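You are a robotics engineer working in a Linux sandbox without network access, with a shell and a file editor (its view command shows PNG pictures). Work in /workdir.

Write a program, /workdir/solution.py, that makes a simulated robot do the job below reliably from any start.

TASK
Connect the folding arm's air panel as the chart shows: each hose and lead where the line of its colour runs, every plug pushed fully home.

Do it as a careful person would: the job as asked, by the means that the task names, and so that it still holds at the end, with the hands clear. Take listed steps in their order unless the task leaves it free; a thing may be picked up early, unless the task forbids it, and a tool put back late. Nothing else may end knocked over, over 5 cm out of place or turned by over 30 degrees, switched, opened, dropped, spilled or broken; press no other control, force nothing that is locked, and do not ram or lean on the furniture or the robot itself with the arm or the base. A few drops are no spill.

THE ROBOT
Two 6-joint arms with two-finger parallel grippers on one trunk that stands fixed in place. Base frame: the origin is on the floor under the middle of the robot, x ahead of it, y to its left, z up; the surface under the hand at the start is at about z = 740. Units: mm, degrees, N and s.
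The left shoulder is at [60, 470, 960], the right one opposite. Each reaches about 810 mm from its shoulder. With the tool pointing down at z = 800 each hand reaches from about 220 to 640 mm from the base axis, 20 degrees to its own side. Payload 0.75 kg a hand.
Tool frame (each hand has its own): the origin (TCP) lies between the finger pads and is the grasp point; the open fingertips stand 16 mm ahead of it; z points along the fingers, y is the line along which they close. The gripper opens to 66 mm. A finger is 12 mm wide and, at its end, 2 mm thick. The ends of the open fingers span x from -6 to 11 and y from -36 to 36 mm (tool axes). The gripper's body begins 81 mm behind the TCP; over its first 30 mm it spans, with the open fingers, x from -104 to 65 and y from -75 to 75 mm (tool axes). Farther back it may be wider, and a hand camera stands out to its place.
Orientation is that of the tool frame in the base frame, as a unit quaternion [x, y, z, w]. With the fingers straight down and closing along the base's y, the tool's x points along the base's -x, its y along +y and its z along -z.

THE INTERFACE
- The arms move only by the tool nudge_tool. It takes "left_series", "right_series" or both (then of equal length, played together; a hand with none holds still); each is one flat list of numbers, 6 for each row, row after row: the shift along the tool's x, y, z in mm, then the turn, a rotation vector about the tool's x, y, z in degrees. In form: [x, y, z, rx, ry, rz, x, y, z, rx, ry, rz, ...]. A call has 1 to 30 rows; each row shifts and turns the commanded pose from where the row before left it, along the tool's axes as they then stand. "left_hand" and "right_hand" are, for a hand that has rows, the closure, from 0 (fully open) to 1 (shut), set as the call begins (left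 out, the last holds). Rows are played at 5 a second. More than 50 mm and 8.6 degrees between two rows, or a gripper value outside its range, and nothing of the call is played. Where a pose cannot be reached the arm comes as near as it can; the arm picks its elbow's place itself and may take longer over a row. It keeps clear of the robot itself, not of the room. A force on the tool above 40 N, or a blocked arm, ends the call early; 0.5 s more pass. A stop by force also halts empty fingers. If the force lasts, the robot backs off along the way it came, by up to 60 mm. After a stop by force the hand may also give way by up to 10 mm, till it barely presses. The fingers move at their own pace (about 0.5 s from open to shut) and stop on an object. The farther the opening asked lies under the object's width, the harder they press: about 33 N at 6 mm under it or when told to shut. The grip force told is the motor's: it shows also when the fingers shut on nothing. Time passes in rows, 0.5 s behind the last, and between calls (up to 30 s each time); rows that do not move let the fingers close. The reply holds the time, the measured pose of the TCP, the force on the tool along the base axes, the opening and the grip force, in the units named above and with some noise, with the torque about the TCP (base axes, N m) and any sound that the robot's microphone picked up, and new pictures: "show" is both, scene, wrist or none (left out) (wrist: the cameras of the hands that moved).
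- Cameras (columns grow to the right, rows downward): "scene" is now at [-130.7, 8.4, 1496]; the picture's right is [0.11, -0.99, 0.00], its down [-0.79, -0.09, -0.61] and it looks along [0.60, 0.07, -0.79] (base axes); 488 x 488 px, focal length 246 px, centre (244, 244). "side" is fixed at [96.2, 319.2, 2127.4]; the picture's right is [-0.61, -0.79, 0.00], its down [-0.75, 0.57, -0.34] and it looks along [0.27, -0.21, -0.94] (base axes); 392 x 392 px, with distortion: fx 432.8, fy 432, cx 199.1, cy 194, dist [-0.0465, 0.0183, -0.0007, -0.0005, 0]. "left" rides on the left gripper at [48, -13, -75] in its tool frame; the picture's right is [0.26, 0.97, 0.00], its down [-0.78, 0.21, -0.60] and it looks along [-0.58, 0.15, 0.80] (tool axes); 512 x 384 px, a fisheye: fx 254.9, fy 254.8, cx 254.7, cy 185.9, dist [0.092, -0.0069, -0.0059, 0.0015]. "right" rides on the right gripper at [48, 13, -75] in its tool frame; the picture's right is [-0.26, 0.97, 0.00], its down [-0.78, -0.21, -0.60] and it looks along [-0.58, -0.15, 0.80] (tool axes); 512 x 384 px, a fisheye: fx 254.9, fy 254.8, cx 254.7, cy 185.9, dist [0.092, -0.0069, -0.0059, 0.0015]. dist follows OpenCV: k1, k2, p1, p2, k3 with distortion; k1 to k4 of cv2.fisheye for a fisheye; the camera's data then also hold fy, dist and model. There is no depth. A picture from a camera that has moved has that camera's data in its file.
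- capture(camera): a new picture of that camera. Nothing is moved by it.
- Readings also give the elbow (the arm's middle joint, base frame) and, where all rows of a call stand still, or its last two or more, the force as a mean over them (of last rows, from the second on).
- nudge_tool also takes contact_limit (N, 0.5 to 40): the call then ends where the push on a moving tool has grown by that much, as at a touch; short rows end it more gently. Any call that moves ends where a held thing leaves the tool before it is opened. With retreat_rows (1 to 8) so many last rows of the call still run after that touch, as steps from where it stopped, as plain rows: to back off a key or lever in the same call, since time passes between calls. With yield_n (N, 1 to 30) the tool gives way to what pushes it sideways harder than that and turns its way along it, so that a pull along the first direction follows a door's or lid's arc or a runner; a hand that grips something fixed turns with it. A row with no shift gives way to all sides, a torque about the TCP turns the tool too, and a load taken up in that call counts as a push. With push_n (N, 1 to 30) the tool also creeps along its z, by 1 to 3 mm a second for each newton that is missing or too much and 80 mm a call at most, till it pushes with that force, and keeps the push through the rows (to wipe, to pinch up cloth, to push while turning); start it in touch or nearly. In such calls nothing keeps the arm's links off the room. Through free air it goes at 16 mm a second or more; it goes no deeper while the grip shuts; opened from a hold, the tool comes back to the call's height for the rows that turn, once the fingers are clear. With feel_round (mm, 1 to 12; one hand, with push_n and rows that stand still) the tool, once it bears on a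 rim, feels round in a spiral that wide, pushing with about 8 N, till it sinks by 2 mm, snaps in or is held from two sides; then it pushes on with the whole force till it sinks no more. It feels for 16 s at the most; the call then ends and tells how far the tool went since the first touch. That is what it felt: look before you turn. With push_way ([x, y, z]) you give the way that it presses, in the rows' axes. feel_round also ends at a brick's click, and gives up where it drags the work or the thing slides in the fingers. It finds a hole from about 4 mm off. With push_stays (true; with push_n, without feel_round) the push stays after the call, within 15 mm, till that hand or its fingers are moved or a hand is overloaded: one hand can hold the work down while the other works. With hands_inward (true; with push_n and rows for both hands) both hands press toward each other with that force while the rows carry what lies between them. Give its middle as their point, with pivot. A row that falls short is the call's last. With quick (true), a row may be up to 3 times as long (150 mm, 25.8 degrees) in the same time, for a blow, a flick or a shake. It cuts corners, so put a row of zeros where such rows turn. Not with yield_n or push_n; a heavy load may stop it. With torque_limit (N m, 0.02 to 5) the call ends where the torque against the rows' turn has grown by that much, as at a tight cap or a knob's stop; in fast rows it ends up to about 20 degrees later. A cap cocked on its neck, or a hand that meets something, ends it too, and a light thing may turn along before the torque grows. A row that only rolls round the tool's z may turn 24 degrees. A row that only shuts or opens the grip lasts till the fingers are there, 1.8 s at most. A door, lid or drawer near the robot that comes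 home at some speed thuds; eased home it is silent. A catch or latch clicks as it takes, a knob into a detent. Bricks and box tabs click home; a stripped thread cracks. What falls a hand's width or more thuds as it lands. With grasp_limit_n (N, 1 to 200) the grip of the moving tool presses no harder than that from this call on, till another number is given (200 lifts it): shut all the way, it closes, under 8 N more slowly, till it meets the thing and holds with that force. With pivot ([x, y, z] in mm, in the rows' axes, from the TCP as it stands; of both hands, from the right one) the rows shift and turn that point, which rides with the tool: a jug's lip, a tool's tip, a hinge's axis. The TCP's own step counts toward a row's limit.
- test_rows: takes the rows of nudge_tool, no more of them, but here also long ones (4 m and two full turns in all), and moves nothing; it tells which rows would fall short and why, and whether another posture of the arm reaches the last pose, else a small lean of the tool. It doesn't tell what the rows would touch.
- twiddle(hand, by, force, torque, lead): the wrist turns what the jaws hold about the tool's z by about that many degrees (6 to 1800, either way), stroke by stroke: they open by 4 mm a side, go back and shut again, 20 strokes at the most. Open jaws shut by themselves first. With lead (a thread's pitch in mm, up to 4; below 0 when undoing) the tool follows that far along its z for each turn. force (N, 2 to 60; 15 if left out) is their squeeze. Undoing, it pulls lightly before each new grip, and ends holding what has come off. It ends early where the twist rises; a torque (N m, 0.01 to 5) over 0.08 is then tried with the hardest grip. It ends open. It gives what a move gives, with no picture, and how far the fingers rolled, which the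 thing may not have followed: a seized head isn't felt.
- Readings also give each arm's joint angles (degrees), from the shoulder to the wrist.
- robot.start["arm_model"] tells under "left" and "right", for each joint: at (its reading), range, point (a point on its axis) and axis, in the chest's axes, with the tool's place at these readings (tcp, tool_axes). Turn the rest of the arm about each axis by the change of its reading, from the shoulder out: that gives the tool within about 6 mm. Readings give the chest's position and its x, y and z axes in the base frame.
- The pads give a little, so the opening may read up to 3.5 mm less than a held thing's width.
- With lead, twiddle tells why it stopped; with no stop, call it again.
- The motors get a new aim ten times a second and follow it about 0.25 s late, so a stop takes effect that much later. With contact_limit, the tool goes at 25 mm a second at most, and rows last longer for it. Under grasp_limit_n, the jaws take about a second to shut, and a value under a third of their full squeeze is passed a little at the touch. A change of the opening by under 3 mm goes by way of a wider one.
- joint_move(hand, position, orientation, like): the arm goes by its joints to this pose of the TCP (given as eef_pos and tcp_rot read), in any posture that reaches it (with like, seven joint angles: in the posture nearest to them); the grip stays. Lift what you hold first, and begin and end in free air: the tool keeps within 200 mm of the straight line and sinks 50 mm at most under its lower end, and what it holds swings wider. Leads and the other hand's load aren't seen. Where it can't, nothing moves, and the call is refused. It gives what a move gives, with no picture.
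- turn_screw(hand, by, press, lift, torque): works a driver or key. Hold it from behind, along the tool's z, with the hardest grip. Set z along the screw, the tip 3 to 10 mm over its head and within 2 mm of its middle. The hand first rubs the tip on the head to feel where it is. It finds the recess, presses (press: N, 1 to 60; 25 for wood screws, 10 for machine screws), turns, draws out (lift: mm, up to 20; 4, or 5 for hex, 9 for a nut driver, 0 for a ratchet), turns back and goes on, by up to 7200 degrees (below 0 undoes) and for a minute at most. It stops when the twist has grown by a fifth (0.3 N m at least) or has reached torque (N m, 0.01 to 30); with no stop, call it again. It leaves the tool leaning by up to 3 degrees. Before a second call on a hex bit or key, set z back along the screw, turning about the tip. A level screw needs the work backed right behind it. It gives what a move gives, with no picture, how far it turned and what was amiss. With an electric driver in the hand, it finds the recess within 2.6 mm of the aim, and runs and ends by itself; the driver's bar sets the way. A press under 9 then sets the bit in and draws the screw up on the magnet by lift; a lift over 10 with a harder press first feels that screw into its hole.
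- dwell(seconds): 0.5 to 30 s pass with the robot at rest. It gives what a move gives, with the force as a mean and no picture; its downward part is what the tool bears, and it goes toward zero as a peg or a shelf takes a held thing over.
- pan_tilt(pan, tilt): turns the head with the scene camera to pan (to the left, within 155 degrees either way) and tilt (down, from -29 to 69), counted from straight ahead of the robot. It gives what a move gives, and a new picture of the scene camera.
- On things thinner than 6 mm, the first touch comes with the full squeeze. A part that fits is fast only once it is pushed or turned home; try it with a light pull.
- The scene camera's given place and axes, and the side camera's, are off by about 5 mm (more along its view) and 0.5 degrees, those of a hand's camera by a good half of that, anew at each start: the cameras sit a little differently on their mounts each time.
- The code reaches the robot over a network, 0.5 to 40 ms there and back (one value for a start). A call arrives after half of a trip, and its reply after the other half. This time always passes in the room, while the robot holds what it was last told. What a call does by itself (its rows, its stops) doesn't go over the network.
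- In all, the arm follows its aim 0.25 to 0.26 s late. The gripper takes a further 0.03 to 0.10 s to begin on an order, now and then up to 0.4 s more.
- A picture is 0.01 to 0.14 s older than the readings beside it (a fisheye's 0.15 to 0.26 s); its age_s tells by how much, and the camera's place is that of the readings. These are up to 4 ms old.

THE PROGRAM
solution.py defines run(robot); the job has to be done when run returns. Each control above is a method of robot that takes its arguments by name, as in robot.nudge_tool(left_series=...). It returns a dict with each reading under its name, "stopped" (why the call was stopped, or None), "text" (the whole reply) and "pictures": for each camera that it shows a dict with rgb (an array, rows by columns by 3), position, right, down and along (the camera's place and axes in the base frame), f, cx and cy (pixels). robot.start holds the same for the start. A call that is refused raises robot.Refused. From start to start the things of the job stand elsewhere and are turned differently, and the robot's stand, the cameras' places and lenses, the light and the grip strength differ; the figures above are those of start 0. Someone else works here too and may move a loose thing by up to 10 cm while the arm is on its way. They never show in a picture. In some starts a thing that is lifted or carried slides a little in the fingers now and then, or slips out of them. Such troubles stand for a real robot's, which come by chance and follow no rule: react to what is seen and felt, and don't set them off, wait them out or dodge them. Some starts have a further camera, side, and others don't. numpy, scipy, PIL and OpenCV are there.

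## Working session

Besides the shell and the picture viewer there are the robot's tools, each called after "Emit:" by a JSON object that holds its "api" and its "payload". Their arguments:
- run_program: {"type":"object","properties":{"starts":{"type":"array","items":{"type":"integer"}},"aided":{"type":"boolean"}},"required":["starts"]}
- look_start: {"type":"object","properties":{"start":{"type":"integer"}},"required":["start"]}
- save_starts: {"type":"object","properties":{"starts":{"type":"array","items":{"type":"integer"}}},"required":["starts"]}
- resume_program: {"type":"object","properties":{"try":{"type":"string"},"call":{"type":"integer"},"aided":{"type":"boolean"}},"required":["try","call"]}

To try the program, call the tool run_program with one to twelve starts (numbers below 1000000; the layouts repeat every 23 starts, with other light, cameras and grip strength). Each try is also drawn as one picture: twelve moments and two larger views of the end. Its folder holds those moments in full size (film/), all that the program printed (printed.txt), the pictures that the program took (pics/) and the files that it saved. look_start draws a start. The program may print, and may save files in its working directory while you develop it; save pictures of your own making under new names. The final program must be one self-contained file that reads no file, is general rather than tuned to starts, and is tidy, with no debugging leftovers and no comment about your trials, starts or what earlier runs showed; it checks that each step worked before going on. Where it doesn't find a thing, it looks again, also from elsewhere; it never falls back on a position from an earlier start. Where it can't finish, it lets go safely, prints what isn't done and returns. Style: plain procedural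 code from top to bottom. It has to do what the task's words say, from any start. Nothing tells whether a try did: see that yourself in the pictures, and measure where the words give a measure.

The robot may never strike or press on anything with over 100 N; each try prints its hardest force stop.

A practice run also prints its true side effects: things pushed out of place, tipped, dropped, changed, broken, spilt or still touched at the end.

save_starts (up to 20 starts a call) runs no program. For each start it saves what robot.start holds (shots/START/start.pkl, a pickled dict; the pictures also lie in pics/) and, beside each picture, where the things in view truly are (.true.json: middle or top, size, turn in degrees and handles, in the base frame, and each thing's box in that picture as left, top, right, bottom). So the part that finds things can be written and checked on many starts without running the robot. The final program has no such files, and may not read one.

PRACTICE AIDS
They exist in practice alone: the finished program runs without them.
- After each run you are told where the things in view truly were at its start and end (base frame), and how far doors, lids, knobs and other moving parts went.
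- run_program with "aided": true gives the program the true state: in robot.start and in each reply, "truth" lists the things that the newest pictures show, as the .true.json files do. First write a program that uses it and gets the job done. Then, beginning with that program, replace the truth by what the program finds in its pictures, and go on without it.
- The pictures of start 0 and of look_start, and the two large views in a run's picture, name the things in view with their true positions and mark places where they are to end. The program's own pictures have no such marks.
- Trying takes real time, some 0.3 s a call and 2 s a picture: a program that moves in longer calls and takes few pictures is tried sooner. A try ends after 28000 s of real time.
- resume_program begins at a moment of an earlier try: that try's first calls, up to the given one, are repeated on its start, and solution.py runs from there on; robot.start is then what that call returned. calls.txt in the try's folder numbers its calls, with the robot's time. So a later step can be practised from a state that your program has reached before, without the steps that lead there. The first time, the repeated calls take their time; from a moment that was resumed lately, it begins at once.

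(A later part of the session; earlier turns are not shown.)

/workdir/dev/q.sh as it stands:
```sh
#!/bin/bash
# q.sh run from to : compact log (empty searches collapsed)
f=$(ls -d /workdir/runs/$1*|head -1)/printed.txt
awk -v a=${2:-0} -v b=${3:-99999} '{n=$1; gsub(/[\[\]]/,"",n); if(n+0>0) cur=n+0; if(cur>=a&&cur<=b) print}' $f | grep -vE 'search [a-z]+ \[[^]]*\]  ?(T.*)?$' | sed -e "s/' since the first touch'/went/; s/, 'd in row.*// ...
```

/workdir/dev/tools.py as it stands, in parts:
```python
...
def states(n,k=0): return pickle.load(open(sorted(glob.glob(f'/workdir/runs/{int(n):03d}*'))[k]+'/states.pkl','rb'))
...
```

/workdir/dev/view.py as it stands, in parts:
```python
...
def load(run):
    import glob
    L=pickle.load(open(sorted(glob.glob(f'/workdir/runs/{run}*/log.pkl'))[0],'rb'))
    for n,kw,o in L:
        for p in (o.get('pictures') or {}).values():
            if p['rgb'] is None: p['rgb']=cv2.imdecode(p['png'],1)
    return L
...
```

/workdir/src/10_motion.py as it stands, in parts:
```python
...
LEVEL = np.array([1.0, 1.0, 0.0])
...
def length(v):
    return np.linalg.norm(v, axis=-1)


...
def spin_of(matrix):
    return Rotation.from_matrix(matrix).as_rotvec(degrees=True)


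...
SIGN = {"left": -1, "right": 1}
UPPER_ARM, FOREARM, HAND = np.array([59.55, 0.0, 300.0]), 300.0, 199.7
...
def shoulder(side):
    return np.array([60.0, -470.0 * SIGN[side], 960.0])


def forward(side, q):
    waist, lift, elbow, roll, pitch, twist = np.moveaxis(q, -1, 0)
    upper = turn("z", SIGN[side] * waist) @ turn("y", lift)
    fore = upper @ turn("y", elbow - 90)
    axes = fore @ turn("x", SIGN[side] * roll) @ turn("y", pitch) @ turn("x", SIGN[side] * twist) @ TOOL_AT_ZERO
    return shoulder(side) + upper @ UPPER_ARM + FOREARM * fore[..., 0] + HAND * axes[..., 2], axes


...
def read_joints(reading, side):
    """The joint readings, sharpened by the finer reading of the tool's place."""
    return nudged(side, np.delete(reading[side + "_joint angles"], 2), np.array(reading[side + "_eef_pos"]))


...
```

Emit:
{"api": "run_program", "payload": {"starts": [0,3,15], "aided": true}}

```text
start 0: the program ran to its end; ended at 1147 s after 848 calls; force stops 15, the hardest at 49 N; side effects: none; picture: runs/012_start0/film.png
truly, at the start (base frame, mm): blue hose middle [403.0, 392.0, 743.0]; blue hose plug middle [339.0, 300.0, 747.0], turned 150.0 degrees; blue hose plug middle [383.0, 281.0, 747.0], turned 149.0 degrees; red hose middle [471.0, 469.0, 746.0]; red hose plug middle [476.0, 354.0, 747.0], turned -168.0 degrees; red hose plug middle [517.0, 370.0, 747.0], turned -170.0 degrees; green hose middle [297.0, -237.0, 743.0]; green hose plug middle [342.0, -133.0, 747.0], turned -32.0 degrees; green hose plug middle [381.0, -162.0, 747.0], turned -27.0 degrees; black lead middle [647.0, -289.0, 743.0]; black lead plug middle [594.0, -192.0, 746.0], turned 24.0 degrees; black lead plug middle [640.0, -179.0, 746.0], turned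 32.0 degrees; yellow lead middle [550.0, 445.0, 745.0]; yellow lead plug middle [591.0, 344.0, 746.0], turned 34.0 degrees; yellow lead plug middle [633.0, 370.0, 746.0], turned 35.0 degrees
truly, at the end (base frame, mm): blue hose middle [492.0, 171.0, 891.0]; blue hose plug middle [458.0, 122.0, 802.0], turned 122.0 degrees; blue hose plug middle [458.0, 200.0, 796.0], turned -141.0 degrees; red hose middle [543.0, 154.0, 816.0]; red hose plug middle [580.0, 250.0, 796.0], turned 82.0 degrees; red hose plug middle [458.0, 74.0, 796.0], turned 177.0 degrees; green hose middle [501.0, 59.0, 818.0]; green hose plug middle [580.0, 135.0, 796.0], turned 54.0 degrees; green hose plug middle [459.0, 26.0, 801.0], turned 79.0 degrees; black lead middle [602.0, -164.0, 755.0]; black lead plug middle [590.0, -253.0, 748.0], turned 53.0 degrees; black lead plug middle [731.0, -190.0, 747.0], turned 78.0 degrees; yellow lead middle [630.0, 234.0, 772.0]; yellow lead plug middle [580.0, 193.0, 798.0], turned -156.0 degrees; yellow lead plug middle [645.0, 364.0, 750.0], turned 169.0 degrees
78
796  over blu328.2,293.1,747.4 h-174 r0 s0.97
798  close blu327.7,292.6,746.2 h-174 r0 s0.93 off [ 0.2  0.2 -5. ] z 757.0 F[-9.  8. 18.]
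800  close blu328.1,292.5,746.0 h-174 r1 s0.95 off [ 0.   0.5 -5. ] z 756.7 F[-12.  10.  28.]
   [801]  the force on the tool passed its limit at 40 N (the readings are from {'d in row 1 (left hand)': 'the force on the tool passed its limit at 40 N (the readings are from after the stop); the commanded pose is now the measured one'}
801  grip 19.8 along 24.5 perp -11.0 y 0.0 a 44.9 F[-11.  11.  27.]
807 search blue [332. 297. 740.] blu337.6,298.5,746.4 h-176 r-0 s0.85 T342,294,748/90 T458,200,796/0
807 PLAN blue P 11.7 left (0, 12, 45) False t 1101.4
809  near blu334.1,295.9,746.3 h-177 r0 s0.90
811  over blu334.2,293.7,746.7 h-177 r0 s1.00
813  close blu334.0,293.5,746.0 h-177 r0 s0.95 off [ 1.1  1.7 -5. ] z 756.7 F[-12.   9.  22.]
815  close blu334.5,293.8,746.5 h-178 r1 s0.88 off [ 0.7  1.7 -4.3] z 756.6 F[-12.   9.  28.]
816  grip 13.6 along 25.2 perp -10.6 y -0.0 a 44.9 F[-11.  12.  27.]
818   held along 25.5 perp -7.2 y 0.5 a 44.9 [1.5, 7] 0.65
818  plug in P left cost 0.8 -4.0
820   held along 25.7 perp -7.8 y 0.9 a 45.0 [1.5, 7] 0.65
820   socket [ 0.5 -0.5 -1.4] 5 True
822   held along 25.5 perp -7.7 y 0.9 a 44.9 [1.5, 7] 0.625
822   socket [-1.  -0.6 -0.6] 3 True
825   dab [1.  0.3 2.7] T458,122,813/2 T458,200,796/0
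826   dabbed [ 1.1 -0.3 -5.9] F[-7.  8.  5.] T458,121,804/1 T458,200,796/0
827   press 12 [ 3.4 -0.2  3.2] [-0.5 -1.3  0.3] F[-16.  16.  20.]
828   press 22 [ 5.7 -0.7  0.5] [-0.7 -2.1  0.4] F[-19.  19.  26.]
   [829]  the force on the tool passed its limit at 40 N (the readings are from {'d in row 2 (left hand)': 'the force on the tool passed its limit at 40 N (the readings are from after the stop); the commanded pose is now the measured one'}
829   press 32 [ 6.9 -0.1 -3.2] [-0.3 -2.3  0.4] F[-2.  1.  5.]
831   held along 17.9 perp 0.7 y 0.2 a 45.0 [0.5, 7] 0.425
831   proud 4.7  F[ 1. -3.  1.] T461,122,800/8 T458,200,796/0
835   press 12 [2.  0.5 4.2] [-0.9 -0.8  0.6] F[-10.  12.   8.]
836   press 22 [ 5.  -1.3  3.5] [-0.7 -1.7  0. ] F[-14.  16.  18.]
837   press 32 [ 9.1 -2.5  0.2] [-1.  -2.5  0.1] F[-11.  16.  20.]
838   press 42 [12.6 -2.7 -1.3] [-1.4 -3.5  0.2] F[-13.  18.  26.]
840   held along 28.3 perp 16.9 y 4.7 a 45.0 [0.5, 7] 0.1
840   proud -0.9  F[-6.  6.  3.] T462,119,800/13 T458,200,796/0
home: ['SW', 'B', 'UP', 'DOWN', 'A', 'OUT', 'P']
real 2296 sim 1146.6 15, the hardest at 49 N

start 3: the program ran to its end; ended at 933 s after 651 calls; force stops 3, the hardest at 40 N; side effects: none; picture: runs/012_start3/film.png
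truly, at the start (base frame, mm): blue hose middle [399.0, 446.0, 743.0]; blue hose plug middle [398.0, 334.0, 747.0], turned -174.0 degrees; blue hose plug middle [445.0, 343.0, 747.0], turned -174.0 degrees; red hose middle [542.0, 417.0, 743.0]; red hose plug middle [501.0, 311.0, 747.0], turned -1.0 degrees; red hose plug middle [549.0, 304.0, 747.0], turned 0.0 degrees; green hose middle [434.0, -299.0, 743.0]; green hose plug middle [403.0, -191.0, 747.0], turned 8.0 degrees; green hose plug middle [451.0, -187.0, 747.0], turned 13.0 degrees; black lead middle [597.0, -323.0, 743.0]; black lead plug middle [576.0, -214.0, 746.0], turned 6.0 degrees; black lead plug middle [624.0, -215.0, 746.0], turned 14.0 degrees; yellow lead middle [674.0, 388.0, 743.0]; yellow lead plug middle [603.0, 304.0, 746.0], turned 110.0 degrees; yellow lead plug middle [646.0, 281.0, 746.0], turned 80.0 degrees
truly, at the end (base frame, mm): blue hose middle [469.0, 127.0, 888.0]; blue hose plug middle [458.0, 72.0, 802.0], turned 83.0 degrees; blue hose plug middle [458.0, 150.0, 796.0], turned -160.0 degrees; red hose middle [534.0, 128.0, 810.0]; red hose plug middle [580.0, 200.0, 796.0], turned 115.0 degrees; red hose plug middle [458.0, 24.0, 796.0], turned 167.0 degrees; green hose middle [438.0, -72.0, 784.0]; green hose plug middle [339.0, -11.0, 747.0], turned 99.0 degrees; green hose plug middle [458.0, -24.0, 796.0], turned 6.0 degrees; black lead middle [597.0, -323.0, 743.0]; black lead plug middle [576.0, -214.0, 746.0], turned 6.0 degrees; black lead plug middle [624.0, -215.0, 746.0], turned 14.0 degrees; yellow lead middle [639.0, 94.0, 755.0]; yellow lead plug middle [578.0, 151.0, 791.0], turned 76.0 degrees; yellow lead plug middle [631.0, 205.0, 751.0], turned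 -3.0 degrees
 8.3 left (0, 0, 5) ('blu350.0,262.0,747.5 h90 r0 s0.00', (0, 0, 45)) t 864.9
595  near blu391.9,311.9,746.2 h149 r-0 s0.95
597  over blu391.5,311.6,747.0 h149 r-0 s0.90
599  close blu392.2,311.1,746.7 h150 r-0 s0.90 off [-0.6  0.4 -0. ] z 755.2 F[-1.  2. 14.]
600  grip 13.8 along 14.6 perp -8.5 y -0.0 a 85.0 F[-3.  2. 14.]
602   held along 14.4 perp -8.7 y 0.9 a 85.1 [1.5, 7] 0.75
605  set down [-0.4 -0.6 -1. ] F[-2.  0. 17.] T349,259,748/91 T459,150,796/2
608  close blu350.8,262.6,748.8 h101 r0 s0.82 off [ 1.1 -2.7  1.6] z 753.1 F[-6.  6.  5.]
609  grip 13.8 along 25.6 perp -4.4 y -0.0 a 45.0 F[-4.  5.  4.]
611   held along 25.6 perp -3.6 y 0.4 a 45.1 [1.5, 7] 0.75
611  plug in P left cost 0.9 -8.0
613   held along 24.8 perp -4.3 y 1.0 a 45.2 [1.5, 7] 0.55
613   socket [ 0.8 -1.2 -0.2] 2 False
615   held along 24.8 perp -3.9 y 0.8 a 45.0 [1.5, 7] 0.65
615   socket [-0.7 -0.2 -0.4] 3 True
618   dab [-0.5  0.8  2.7] T457,73,813/3 T458,150,796/1
619   dabbed [ 0.4 -0.5 -4.5] F[1. 0. 6.] T459,71,806/2 T458,150,796/1
620   press 12 [ 2.9 -0.7  2.8] [-0.3 -1.   0. ] F[-16.  21.  19.]
   [621]  the force on the tool passed its limit at 40 N (the readings are from {'d in row 2 (left hand)': 'the force on the tool passed its limit at 40 N (the readings are from after the stop); the commanded pose is now the measured one'}
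621   press 22 [ 4.4 -0.6  1.8] [-0.2 -1.6  0.2] F[-6.  4.  6.]
623   held along 23.0 perp 0.9 y 0.6 a 45.0 [0.5, 7] 0.4
623   proud 3.7  F[-5.  3.  1.] T461,71,799/9 T458,150,796/1
627   press 12 [ 3.2 -0.9  3.6] [-1.6 -0.7  0.3] F[-10.  12.   5.]
628   press 22 [ 6.1 -2.9  2.9] [-1.5 -1.6 -0.1] F[-11.  14.  13.]
629   press 32 [ 8.6 -4.4  2.1] [-2.  -2.3  0.1] F[-16.  20.  20.]
630   press 42 [10.4 -5.3  1.2] [-2.3 -3.  -0.1] F[-10.  13.  27.]
632   held along 40.5 perp 19.2 y 7.4 a 44.8 [0.5, 7] 0.125
632   proud 1.4  F[-3.  1.  5.] T461,69,799/13 T458,150,796/1
636   press 12 [2.6 0.1 0.1] [-0.9 -0.3  0.6] F[-9. 13.  2.]
637   press 22 [ 5.5 -2.8 -1. ] [-1.5 -1.4 -0.2] F[-2.  3. 12.]
638   press 32 [ 8.2 -6.6 -3.3] [-2.1 -1.9 -0.2] F[-7.  9. 11.]
639   press 42 [ 9.5 -7.9 -7.7] [-2.5 -2.6 -0.5] F[ 0.  2. 16.]
640   press 52 [10.7 -9.1 -8. ] [-2.9 -3.2 -0.6] F[-6.  8. 21.]
641   press 62 [ 15.9  -6.3 -11.3] [-3.2 -3.8 -0.3] F[-3.  9. 25.]
643   held along 47.6 perp 38.3 y 12.3 a 45.0 [0.5, 7] 0.025
643   proud -11.7  F[0. 2. 4.] T459,69,799/9 T458,150,796/2
home: ['SW', 'B', 'DOWN', 'A', 'OUT', 'P']
real 1489 sim 932.6 3, the hardest at 40 N

start 15: the program ran to its end; ended at 1407 s after 1120 calls; force stops 6, the hardest at 40 N; side effects: none; picture: runs/012_start15/film.png
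truly, at the start (base frame, mm): blue hose middle [446.0, 332.0, 743.0]; blue hose plug middle [391.0, 234.0, 747.0], turned 157.0 degrees; blue hose plug middle [437.0, 220.0, 747.0], turned 158.0 degrees; red hose middle [534.0, 366.0, 743.0]; red hose plug middle [493.0, 261.0, 747.0], turned 6.0 degrees; red hose plug middle [540.0, 253.0, 747.0], turned 1.0 degrees; green hose middle [334.0, -360.0, 743.0]; green hose plug middle [271.0, -267.0, 747.0], turned 25.0 degrees; green hose plug middle [316.0, -249.0, 747.0], turned 31.0 degrees; black lead middle [600.0, -438.0, 743.0]; black lead plug middle [554.0, -337.0, 746.0], turned 20.0 degrees; black lead plug middle [601.0, -327.0, 746.0], turned 28.0 degrees; yellow lead middle [580.0, 298.0, 744.0]; yellow lead plug middle [600.0, 189.0, 746.0], turned -157.0 degrees; yellow lead plug middle [644.0, 208.0, 746.0], turned -158.0 degrees
truly, at the end (base frame, mm): blue hose middle [471.0, -24.0, 805.0]; blue hose plug middle [458.0, 50.0, 796.0], turned -172.0 degrees; blue hose plug middle [459.0, -30.0, 805.0], turned -79.0 degrees; red hose middle [590.0, 117.0, 785.0]; red hose plug middle [580.0, 100.0, 796.0], turned 137.0 degrees; red hose plug middle [588.0, 70.0, 784.0], turned -109.0 degrees; green hose middle [354.0, -195.0, 820.0]; green hose plug middle [261.0, -322.0, 748.0], turned 165.0 degrees; green hose plug middle [458.0, -125.0, 797.0], turned 101.0 degrees; black lead middle [633.0, -153.0, 814.0]; black lead plug middle [581.0, -195.0, 798.0], turned 69.0 degrees; black lead plug middle [609.0, -251.0, 752.0], turned 18.0 degrees; yellow lead middle [624.0, 90.0, 752.0]; yellow lead plug middle [544.0, 82.0, 758.0], turned 126.0 degrees; yellow lead plug middle [547.0, 175.0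, 747.0], turned 67.0 degrees
p -6.4 y -0.3 a 85.4 [1.5, 7] 0.85
1072  set down [0.7 0.8 1.5] F[-10.   7.  11.] T458,50,796/0 T476,199,748/89
1075  close blu474.3,200.9,748.3 h28 r0 s0.88 off [-0.5 -2.9  1.4] z 752.9 F[2. 0. 4.]
1076  grip 13.4 along 24.1 perp -4.6 y -0.0 a 45.0 F[ 2. -1.  3.]
1078   held along 24.9 perp -4.3 y 1.0 a 45.1 [1.5, 7] 0.7
1078  plug in P left cost 1.2 -12.0
1081   held along 25.0 perp -5.0 y -0.7 a 45.2 [1.5, 7] 0.775
1081   socket [-0.4  0.1  0.3] 5 True
1083   held along 24.8 perp -4.3 y -1.0 a 44.9 [1.5, 7] 0.7
1083   socket [-0.2  0.8 -0. ] 5 True
1086   dab [0.2 0.4 4.3] T458,50,796/1 T458,-27,814/0
1087   dabbed [ 0.3 -0.4 -4.6] F[-7. 10.  7.] T458,50,796/1 T458,-28,805/0
1088   press 12 [ 2.3 -0.9  3.3] [-0.1 -1.3 -0.3] F[-13.  16.  16.]
1089   press 22 [ 4.3 -1.8  2.1] [-0.5 -1.6  0. ] F[-19.  23.  24.]
   [1090]  the force on the tool passed its limit at 40 N (the readings are from {'d in row 2 (left hand)': 'the force on the tool passed its limit at 40 N (the readings are from after the stop); the commanded pose is now the measured one'}
1090   press 32 [ 5.4 -1.8  1. ] [-0.4 -2.   0.2] F[-4.  2.  6.]
1092   held along 21.9 perp 2.7 y -0.9 a 44.8 [0.5, 7] 0.475
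1092   proud 3.9  F[-2.  3.  5.] T458,50,796/1 T461,-29,799/10
1096   press 12 [ 2.5 -0.1  4. ] [-0.5 -0.3 -0. ] F[-10.  13.   6.]
1097   press 22 [ 5.4 -2.2  3.3] [-0.7 -1.  -0.2] F[-14.  20.  13.]
1098   press 32 [ 7.2 -4.   2.3] [-1.3 -2.  -0.4] F[-10.  11.  19.]
   [1099]  the force on the tool passed its limit at 40 N (the readings are from {'d in row 2 (left hand)': 'the force on the tool passed its limit at 40 N (the readings are from after the stop); the commanded pose is now the measured one'}
1099   press 42 [11.6 -6.1 -0.4] [-1.9 -2.3 -0.2] F[ 4. -6.  2.]
1101   held along 31.8 perp 18.5 y 2.8 a 44.8 [0.5, 7] 0.225
1101   proud 4.4  F[ 2. -5.  1.] T458,50,796/1 T459,-32,801/11
1105   press 12 [ 0.8 -0.8  3.8] [-0.4 -0.4 -0.1] F[-7. 11.  3.]
1106   press 22 [ 3.1 -3.2  2.3] [-0.9 -1.1 -0.1] F[-7. 11.  6.]
1107   press 32 [ 5.  -6.   0.2] [-2.  -2.  -0.3] F[-0. -1. 12.]
1108   press 42 [ 5.8 -7.3 -1.4] [-2.6 -2.   0. ] F[-6. 10. 15.]
1109   press 52 [  7.8 -10.2  -3. ] [-3.4 -3.  -0.5] F[ 0. -2. 17.]
1110   press 62 [  8.4 -13.5  -4.5] [-3.8 -3.2 -0.5] F[-5.  9. 20.]
1112   held along 52.8 perp 33.2 y 21.8 a 44.9 [0.5, 7] 0.05
1112   proud -2.1  F[0. 0. 4.] T458,50,796/1 T462,-36,801/26
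home: ['SW', 'B', 'UP', 'DOWN', 'ARM', 'OUT', 'P']
real 3194 sim 1406.8 6, the hardest at 40 N
```

```bash
cd /workdir; dev/q.sh 012_start0 0 330 130 | grep -vE 'table|held|socket|over|near' | head -120
```

```text
28 survey right [ 65. 26. 86. -29. 50. -167.] 4
45 cal [454. -40.7 0.6] [-0.6 -0.5 0.3 2. 1.6 0.8] [ 3. 1.7 0.3 -0.3 0.1 -0. ] [-1.4 -0.1 -0. 3.2 2.1 -3. ] [ 0.7 -0.7 0.2 -0.1 0.
45 chart [(np.float64(268.0), 500, np.float64(40.0), np.float64(260.0), 1010, 0.45), (np.float64(278.0), 500, np.float64(260.0), n
47 search yellow [627. 372. 740.] yel585.7,344.5,748.7 h-50 r-20 s0.68 yel626.6,370.4,749.6 h-47 r-19 s0.68 T591,344,746/90 T633,3
47 PLAN yellow SW 7.2 left (0, 0, 35) ('yel571.0,378.3,746.5 h-60 r0 s0.00', (0, 0, 45)) t 74.4
53 close yel587.6,339.5,748.5 h-57 r-0 s0.95 off [-0.8 -1.4 0.6] z 755.8 F[-9. 2. 7.]
54 grip 11.6 along 22.2 perp -7.2 y 0.0 a 54.6 F[-6. 1. 6.]
59 set down [ 3.3 -0.8 2. ] F[-4. -0. 6.] T579,383,747/90 T610,391,747/90
62 close yel575.1,377.8,747.5 h-53 r0 s0.70 off [-2.5 -1.3 -0.1] z 754.4 F[1. 0. 4.]
63 grip 11.6 along 22.7 perp -6.8 y -0.0 a 44.9 F[-0. -1. 4.]
65 plug in SW left cost 0.6 16.0
72 dab [ 0.8 -0.1 3.8] T579,192,813/1 T703,354,747/90
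73 dabbed [ 1.4 0.5 -4.2] F[-14. 9. 10.] T580,192,805/2 T703,354,747/90
 [74] None {'heard': 'snap'}
74 press 12 [ 0.7 0.3 -1.1] [-0. -0.8 0.2] F[-17. 10. 16.]
76 proud -0.9 snap F[-9. 5. 11.] T580,193,798/1 T703,353,747/90
81 search yellow [585. 361. 740.] yel704.9,358.7,745.5 h9 r-0 s0.88 T580,193,798/1 T703,353,747/90
81 PLAN yellow HOME 6.4 left (0, 0, 45) False t 117.8
88 close yel702.2,351.4,749.2 h6 r-0 s1.00 off [-0.6 2.2 -0.4] z 756.4 F[-8. 3. 7.]
89 grip 11.6 along 24.6 perp -7.1 y -0.0 a 44.7 F[-3. 1. 5.]
91 plug in HOME left cost 2.5 -24.0
98 dab [0.3 0.2 4. ] T580,193,798/1 T579,-3,813/1
99 dabbed [ 0.3 -0.7 -3.2] F[0. 1. 6.] T580,193,798/1 T579,-4,805/2
100 touched [ 0.5 -0.8 9.7]
104 dab [-1.5 -1. 1.2] T580,193,798/1 T577,-4,807/3
105 dabbed [ 1.3 -1.1 -0.7] F[-10. 9. 7.] T580,193,798/1 T580,-4,805/1
106 touched [ 1.1 -1.4 9.7]
110 dab [0.2 0.6 4.4] T580,193,798/1 T579,-3,810/1
111 dabbed [ 0.6 -1.1 -1. ] F[-12. 14. 9.] T580,193,798/1 T579,-4,805/2
112 touched [ 0.6 -0.8 9.7]
116 dab [-0.7 0.9 2.3] T580,193,798/1 T578,-2,807/1
117 dabbed [ 1.5 -1.1 -1.5] F[-10. 12. 10.] T580,193,798/1 T580,-4,804/1
118 touched [ 0.1 -0.9 9.7]
122 dab [-0.5 -0.4 3. ] T580,193,798/1 T580,-4,807/1
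123 dabbed [ 1.1 -1.3 -1. ] F[-14. 14. 12.] T580,193,798/1 T581,-5,803/2
124 touched [ 2.1 -1.5 9.7]
128 dab [1.3 0.7 3. ] T580,193,798/1 T580,-3,807/2
129 dabbed [ 2.4 -1.5 1.4] F[-12. 14. 11.] T580,193,798/1 T581,-5,805/3
130 touched [ 3.2 -1.7 9.7]
135 set down [ 5. -0.3 12.5] F[-4. 1. 14.] T580,193,798/1 T712,360,756/94
141 search yellow [703. 358. 740.] yel702.5,353.9,744.7 h62 r0 s0.97 T580,193,798/1 T704,349,749/78
141 PLAN yellow HOME 17.4 left (0, -22, 20) ('yel631.9,360.5,746.5 h15 r0 s0.00', (0, 0, 45)) t 196.6
149 close yel700.5,351.4,752.3 h60 r0 s0.93 off [-1.3 3.5 -3.5] z 764.0 F[-14. 5. 7.]
151 close yel700.7,351.5,751.8 h60 r0 s0.90 off [-1.1 3.9 -3.4] z 763.5 F[ 2. -3. 14.]
152 grip 11.6 along 18.1 perp -10.6 y -0.0 a 69.3 F[ 3. -2. 8.]
157 set down [ 3.2 -0.5 4.9] F[-9. 3. 7.] T580,193,798/1 T636,361,750/75
160 close yel635.8,359.8,752.1 h34 r0 s0.07 off [-2.2 -4.4 2.9] z 755.9 F[2. 0. 5.]
165 search yellow [630. 360. 740.] yel635.6,368.3,746.7 h72 r-0 s0.82 T580,193,798/0 T640,363,748/84
165 PLAN yellow HOME 13.9 left (0, -12, 20) ('yel631.9,360.5,746.5 h15 r0 s0.00', (0, 0, 45)) t 233.9
171 close yel636.3,365.3,750.8 h72 r0 s1.00 off [-1. 1.2 -2.2] z 761.7 F[-11. 3. 8.]
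173 close yel636.2,365.4,750.5 h72 r0 s1.00 off [-1.1 2.1 -2.5] z 761.8 F[-13. 3. 10.]
174 grip 11.6 along 18.1 perp -11.0 y -0.0 a 69.7 F[-10. 3. 6.]
179 set down [ 2.9 -0.1 2.9] F[-7. 2. 6.] T580,193,798/0 T637,361,748/83
182 close yel641.1,363.5,749.8 h29 r-0 s0.70 off [ 4.4 -2.2 0.9] z 755.7 F[1. 1. 7.]
185 close yel647.4,367.1,749.7 h43 r0 s0.75 off [ 4.9 -2.1 -0.1] z 756.5 F[-8. 4. 3.]
 [187] the force on the tool passed its limit at 44 N (the readings are from {'d in row 3 (left hand)': 'the force on the tool pas
188 close yel647.0,370.4,750.3 h57 r-0 s0.70 off [ 4.4 -2.3 -4.6] z 761.7 F[-2. 1. 3.]
 [189] the force on the tool passed its limit at 47 N (the readings are from {'d in row 3 (left hand)': 'the force on the tool pas
 [190] the force on the tool passed its limit at 47 N (the readings are from {'d in row 3 (left hand)': 'the force on the tool pas
191 close yel639.9,370.5,748.5 h62 r-0 s0.82 off [ 2. -2.1 -11.2] z 766.5 F[-3. -0. 8.]
 [192] the force on the tool passed its limit at 40 N (the readings are from {'d in row 1 (left hand)': 'the force on the tool pas
192 grip 0.0 along 27.6 perp -17.0 y -0.0 a 41.5 F[ 2. -3. 6.]
199 search yellow [630. 360. 740.] yel643.6,370.1,746.4 h75 r-0 s0.82 T580,193,798/0 T647,364,748/82
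199 PLAN yellow HOME 14.0 left (0, -12, 20) ('yel631.9,360.5,746.5 h15 r0 s0.00', (0, 0, 45)) t 277.9
204 settle [ 0.7 -0.1 3.4]
207 close yel643.5,367.0,751.1 h72 r0 s1.00 off [-0.3 1.4 -2.1] z 761.9 F[-15. 4. 9.]
209 close yel643.1,367.0,751.1 h72 r-0 s1.00 off [-0.5 2.2 -1.9] z 761.8 F[-16. 2. 11.]
210 grip 11.6 along 18.7 perp -10.3 y -0.0 a 69.5 F[-13. 3. 9.]
215 set down [1.9 1.3 3.2] F[-7. 2. 10.] T580,193,798/0 T635,362,748/81
218 close yel640.8,363.4,754.5 h30 r0 s0.60 off [ 0.7 -1.6 -2.1] z 763.3 F[-8. 2. 2.]
220 close yel647.6,366.0,751.4 h55 r-0 s0.07 off [ 1.8 -4.3 -7. ] z 765.1 F[ 1. -1. 2.]
226 search yellow [630. 360. 740.] yel650.6,366.2,746.2 h72 r-0 s0.95 T580,193,798/0 T653,361,748/82
226 PLAN yellow HOME 14.2 left (0, -12, 20) ('yel631.9,360.5,746.5 h15 r0 s0.00', (0, 0, 45)) t 315.0
232 close yel649.0,363.2,751.3 h71 r0 s0.97 off [-0.2 1.9 -1.9] z 761.9 F[-9. 2. 8.]
233 grip 11.6 along 19.0 perp -10.4 y -0.0 a 69.7 F[-11. 4. 5.]
238 set down [ 2. -0.3 2.6] F[-8. 2. 8.] T580,193,798/0 T636,361,748/84
241 close yel635.6,358.5,748.4 h36 r0 s0.07 off [-1.7 -5. -0.7] z 755.8 F[1. 1. 5.]
246 search yellow [630. 360. 740.] yel634.8,370.8,746.4 h72 r-0 s0.93 T580,193,798/0 T639,365,748/84
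246 PLAN yellow HOME 13.7 left (0, -12, 20) ('yel631.9,360.5,746.5 h15 r0 s0.00', (0, 0, 45)) t 346.4
253 close yel635.1,367.5,750.7 h70 r0 s1.00 off [-1. 1.3 -2.7] z 762.1 F[-13. 4. 6.]
255 close yel635.3,367.8,750.3 h70 r-0 s1.00 off [-0.3 2.2 -2.4] z 761.5 F[-2. -1. 13.]
256 grip 11.6 along 18.9 perp -10.8 y -0.0 a 69.6 F[-0. -0. 11.]
261 set down [1.9 0.8 1.8] F[-9. 3. 7.] T580,193,798/0 T635,362,748/85
264 close yel638.1,363.4,748.8 h23 r0 s0.17 off [ 1.3 0.6 -0.5] z 756.0 F[3. 0. 4.]
269 search yellow [630. 360. 740.] yel650.2,361.5,746.3 h73 r-0 s0.85 T580,193,798/0 T654,356,748/83
269 PLAN yellow HOME 14.7 left (0, -12, 20) ('yel631.9,360.5,746.5 h15 r0 s0.00', (0, 0, 45)) t 380.7
275 close yel650.5,358.8,750.9 h70 r0 s1.00 off [ 0.1 2. -2.4] z 762.0 F[-14. 4. 8.]
277 close yel650.3,359.0,750.8 h70 r-0 s1.00 off [-0. 3.4 -2.1] z 761.6 F[-1. -1. 12.]
278 grip 11.6 along 19.2 perp -10.3 y -0.0 a 69.6 F[ 2. -3. 11.]
283 set down [2.5 0.2 3.4] F[-4. 1. 8.] T580,193,798/0 T636,361,748/81
286 close yel635.5,359.4,750.4 h33 r0 s0.10 off [-3.9 -3.5 1.1] z 756.1 F[ 2. -0. 4.]
293 search green [ 372. -168. 740.] gre375.0,-165.2,747.8 h55 r0 s0.85 gre335.6,-137.2,747.5 h55 r0 s0.82 T342,-133,747/90 T381,-1
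293 PLAN green B 4.0 right (0, 0, 45) False t 417.5
300 close gre376.6,-162.7,750.1 h54 r-0 s0.90 off [-0.7 1.4 2.4] z 753.8 F[-3. -3. 4.]
301 grip 13.6 along 23.8 perp -3.6 y -0.0 a 44.9 F[-3. -2. 4.]
303 plug in B right cost 1.0 88.0
311 dab [-1.3 -1.4 -0.6] T355,-98,748/90 T457,23,810/2
312 dabbed [ 0.3 3. -5.2] F[-6. -6. 6.] T355,-98,748/90 T459,27,806/3
313 press 12 [0.8 4.3 3.5] [ 0.9 0.1 -0.3] F[-17. -20. 18.]
314 press 22 [0.8 6.5 1.8] [ 1.8 -0. -0.2] F[-11. -13. 22.]
315 press 32 [ 1.1 8.4 -1.7] [ 2.4 -0.3 -0.4] F[-13. -13. 25.]
 [316] the force on the tool passed its limit at 40 N (the readings are from {' in row 2 (right hand)': 'the force on the tool pas
316 press 42 [ 0.9 12. -7.8] [ 2.4 -0.3 -0.3] F[ 6. 6. -0.]
318 proud -7.5 F[ 6. 8. -1.] T355,-98,748/90 T459,29,801/7
324 search green [ 388. -134. 740.] gre363.8,-98.2,748.2 h-167 r0 s0.97 T371,-92,748/90 T459,26,801/2
324 PLAN green UP 14.9 left (0, 22, 5) ('gre329.5,-1.9,747.5 h-105 r0 s0.00', (0, 0, 45)) t 458.6
```

```bash
cd /workdir/dev; cat > t16.py <<'E'
from tools import *
def jac(side,q):
    p,r=forward(side,q); P,R=forward(side,q+0.01*np.eye(6))
    return np.c_[(P-p)/0.01*57.3/1000,spin_of(R@r.T)/0.01]   # rows: joints; m/rad
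D=[]
for k in range(3):
  d=sorted(glob.glob('/workdir/runs/012*'))[k]
  L=pickle.load(open(d+'/log.pkl','rb')); S=states(12,k)
  press={int(l.split()[0]) for l in open(d+'/printed.txt') if ' press ' in l or ' dabbed' in l}
  for side in SIGN:
    for i in S:
        if i<46 or L[i][0]!='nudge_tool' or side+'_series' not in L[i][1] or i-1 not in S or not S[i-1][side]['sure'] or L[i][2]['stopped']: continue
        r=L[i][2]; q=read_joints(r,side)
        D.append((k,side,i,q,S[i-1][side]['aim']-q,np.r_[r.get(side+'_mean force',r[side+'_contact_force']),r[side+'_torque']],jac(side,q),i in press))
pickle.dump(D,open('/tmp/D.pkl','wb'))
n=0
for k,side,i,q,x,w,J,pr in D:
    if pr and side=='left' and k==0 and n<22: n+=1; print(i,x,w,'tau',J@w,'tauF',J[:,:3]@w[:3])
E
python3 t16.py
```

```text
73 [ 0.1   0.17 -0.68 -0.12 -0.35  0.27] [-13.7    8.7    9.6    0.1    0.14  -0.04] tau [-0.35 -3.02  2.18  0.38  2.27 -0.12] tauF [-0.39 -3.19  2.    0.39  2.23  0.  ]
74 [-0.26  0.95 -1.03 -0.12 -0.73  0.18] [-16.9    9.5   16.1    0.22   0.22   0.16] tau [-0.02 -6.07  1.24  0.19  2.88 -0.08] tauF [ 0.14 -6.38  0.93  0.11  2.62  0.  ]
99 [ 0.05  0.03  0.14 -0.21 -0.28  0.2 ] [0.1  0.9  6.1  0.14 0.09 0.1 ] tau [-0.6  -4.   -2.19 -0.34 -0.22  0.  ] tauF [-0.5  -4.16 -2.35 -0.36 -0.41  0.  ]
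105 [-0.16 -0.06 -0.42 -0.84 -0.49  1.08] [-10.     9.4    7.4    0.29   0.28   0.08] tau [ 0.01 -2.79  0.8   0.05  1.45 -0.05] tauF [ 0.09 -3.19  0.4   0.    1.09  0.  ]
111 [ 0.11  0.27 -0.53 -0.51 -0.4   0.94] [-11.8   13.7    8.9    0.13   0.16   0.02] tau [-1.23 -3.38  1.11 -0.05  1.9  -0.02] tauF [-1.21 -3.59  0.91 -0.09  1.73  0.  ]
117 [ 0.18  0.16 -0.09 -0.96 -1.06  1.4 ] [-10.3   12.1   10.1    0.29   0.23   0.09] tau [-1.22 -4.36  0.21 -0.2   1.68 -0.06] tauF [-1.13 -4.73 -0.16 -0.21  1.33  0.  ]
123 [-0.16  0.63 -1.1  -0.11 -0.36  0.45] [-14.    13.9   12.1    0.31   0.27   0.08] tau [-0.34 -5.16  0.37 -0.09  1.87 -0.06] tauF [-0.26 -5.57 -0.04 -0.12  1.5   0.  ]
129 [ 0.15  0.38 -0.9   0.07 -0.34  0.23] [-11.7   13.8   10.9    0.34   0.29   0.11] tau [-1.44 -4.56  0.47 -0.18  1.98 -0.06] tauF [-1.33 -5.    0.03 -0.21  1.56  0.  ]
396 [ 0.21 -0.2   0.34 -0.49 -0.32  0.77] [ 1.6  -1.2   3.2   0.09  0.04  0.16] tau [-0.11 -2.12 -1.58 -0.41 -0.08  0.04] tauF [ 0.05 -2.21 -1.67 -0.47 -0.26  0.  ]
397 [ 0.25  0.57 -0.9  -0.02 -0.89  1.19] [-13.5   13.1   12.6    0.3    0.26   0.18] tau [-2.13 -4.48  1.66  0.02  3.37 -0.12] tauF [-1.95 -4.88  1.27 -0.05  3.02  0.  ]
398 [ 0.27  1.11 -1.02  0.14 -1.12  1.09] [-19.2   15.3   18.3    0.45   0.24   0.27] tau [-1.36 -6.92  1.53 -0.05  4.15 -0.17] tauF [-1.09 -7.41  1.04 -0.07  3.64  0.  ]
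457 [-0.26 -0.13 -0.19  0.29 -0.49 -0.44] [-6.6  -0.7   5.6  -0.12  0.09 -0.13] tau [ 1.92 -2.02  0.52  0.19  1.58 -0.01] tauF [ 1.79 -2.08  0.46  0.17  1.39  0.  ]
458 [ 0.25  0.86 -0.68  0.46 -0.78 -0.95] [-19.3    8.9   18.3    0.07   0.39  -0.12] tau [-0.24 -6.23  2.   -0.36  3.33  0.15] tauF [-0.36 -6.63  1.6  -0.29  3.06  0.  ]
535 [-0.19  0.28  0.08 -0.2  -0.33 -0.13] [ 0.2   0.    7.3   0.04  0.2  -0.15] tau [ 0.07 -3.79 -2.07  0.65  0.36  0.02] tauF [-0.08 -3.98 -2.26  0.68  0.12  0.  ]
541 [-0.18  0.1   0.27  0.45 -0.55 -0.96] [-2.7   2.    8.6   0.07  0.25 -0.1 ] tau [ 0.36 -3.94 -1.24  0.54  0.94  0.09] tauF [ 0.26 -4.19 -1.49  0.54  0.7   0.  ]
547 [-0.22  0.31  0.35  0.18 -0.16 -0.54] [-2.2   1.6   8.8   0.06  0.08 -0.08] tau [ 0.31 -4.31 -1.68  0.56  0.7  -0.  ] tauF [ 0.23 -4.41 -1.78  0.61  0.59  0.  ]
553 [-0.11  0.49 -0.04 -0.17 -0.24 -0.22] [-0.7   0.5   8.5   0.02  0.24 -0.13] tau [ 0.21 -4.27 -2.07  0.73  0.57  0.06] tauF [ 0.08 -4.48 -2.28  0.72  0.31  0.  ]
559 [-0.02  0.26 -0.71  0.07 -0.24 -0.44] [-6.8   4.5   5.6   0.06  0.07  0.01] tau [ 0.89 -1.79  1.09 -0.06  1.47  0.06] tauF [ 0.9  -1.88  1.   -0.06  1.43  0.  ]
565 [-0.25  0.36  0.   -0.36 -0.48 -0.03] [-6.    3.4   9.3   0.06  0.04  0.04] tau [ 0.98 -4.   -0.46  0.41  1.36  0.06] tauF [ 1.02 -4.07 -0.53  0.41  1.36  0.  ]
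593 [-0.11  0.49 -0.82 -0.08  0.1  -0.53] [-5.1   5.8   8.3   0.06  0.21 -0.14] tau [-0.15 -3.21  0.18  0.03  1.38  0.05] tauF [-0.29 -3.42 -0.03  0.07  1.15  0.  ]
599 [-0.12  0.39  0.09  0.11 -0.46 -0.48] [-1.6   1.1   9.1   0.07  0.18 -0.14] tau [ 0.34 -4.45 -1.88  0.66  0.81  0.03] tauF [ 0.2  -4.64 -2.07  0.71  0.6   0.  ]
605 [-0.4   0.11 -0.8   0.07  0.07 -0.51] [-6.3   3.5   5.3   0.02  0.11 -0.1 ] tau [ 1.21 -1.69  0.93 -0.05  1.49  0.  ] tauF [ 1.11 -1.79  0.83 -0.02  1.34  0.  ]
```

```bash
cd /workdir/dev; cat > t18.py <<'E'
from tools import *
D=pickle.load(open('/tmp/D.pkl','rb'))
for k in range(3):
 for side in SIGN:
  for sel in (0,1):
    E=[d for d in D if d[0]==k and d[1]==side and (d[7] or not sel)]
    if len(E)<12: continue
    Q,X,W,J=(np.array([d[n] for d in E]) for n in (3,4,5,6))
    tau=np.einsum('njk,nk->nj',J[:,:,:3],W[:,:3])
    pl,ax=forward(side,Q); reach=length((pl-HAND*ax[...,2]-shoulder(side))*LEVEL)/1000
    s=f'{k} {side} {len(E)}'
    for j in (0,1,2,3,4):
        A=np.c_[X[:,j],np.ones(len(X))]
        if j in (1,2): A=np.c_[A,reach]
        c=least_squares(lambda c:(A@c-tau[:,j])/0.2,np.zeros(A.shape[1]),loss='soft_l1').x
        s+=f' | {c} {np.median(np.abs(A@c-tau[:,j])):.2f}'
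    print(s)
E
python3 t18.py
```

```text
0 left 389 | [-1.76 -0.12] 0.37 | [-1.36 -0.75 -2.72] 0.92 | [-2.78 -0.56 -0.34] 0.74 | [-0.14 -0.02] 0.16 | [-1.38  0.34] 0.82
0 left 28 | [-2.52 -0.35] 0.25 | [ -3.69   4.17 -13.87] 0.44 | [-2.3   2.04 -5.83] 0.72 | [0.02 0.13] 0.29 | [-2.61  0.56] 0.45
0 right 123 | [-0.57  0.19] 0.53 | [-1.22 -0.1  -3.29] 0.94 | [-2.44 -0.58 -0.9 ] 0.86 | [-0.09 -0.02] 0.16 | [-1.39  0.46] 0.83
1 left 629 | [-1.91  0.03] 0.61 | [-1.33 -2.04 -0.08] 1.05 | [-2.19  1.3  -3.56] 0.96 | [-0.23  0.04] 0.23 | [-1.11  0.19] 0.88
1 left 79 | [-3.15  0.39] 0.70 | [ -3.87 -26.15  41.79] 0.72 | [ -3.15  30.62 -60.18] 0.96 | [-0.51  0.51] 0.41 | [-2.47 -0.11] 0.59
1 right 92 | [-0.58  0.11] 0.36 | [-1.04 -1.35 -0.01] 0.74 | [-2.75 -0.34 -2.09] 0.68 | [-0.24 -0.03] 0.14 | [-2.06  0.31] 0.80
1 right 12 | [-1.79  0.34] 0.27 | [-4.18 -0.21 -5.09] 0.18 | [ -3.14   7.72 -19.54] 0.51 | [-0.53  0.2 ] 0.13 | [-1.45  0.94] 0.58
2 left 240 | [-0.75  0.01] 0.34 | [-0.92 -1.57  0.88] 0.99 | [-2.73 -1.29  0.69] 0.79 | [-0.11  0.01] 0.18 | [-1.65  0.33] 1.07
2 left 18 | [-3.81  0.22] 0.77 | [-3.42 -5.97  7.23] 0.38 | [ -3.79  16.81 -38.66] 0.31 | [-0.54  0.24] 0.28 | [-3.47 -0.21] 0.69
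2 right 108 | [-0.24  0.02] 0.25 | [-0.25 -0.43  0.52] 0.52 | [-2.75 -2.34  3.61] 0.82 | [-0.49 -0.01] 0.12 | [-2.52  0.48] 0.95
```

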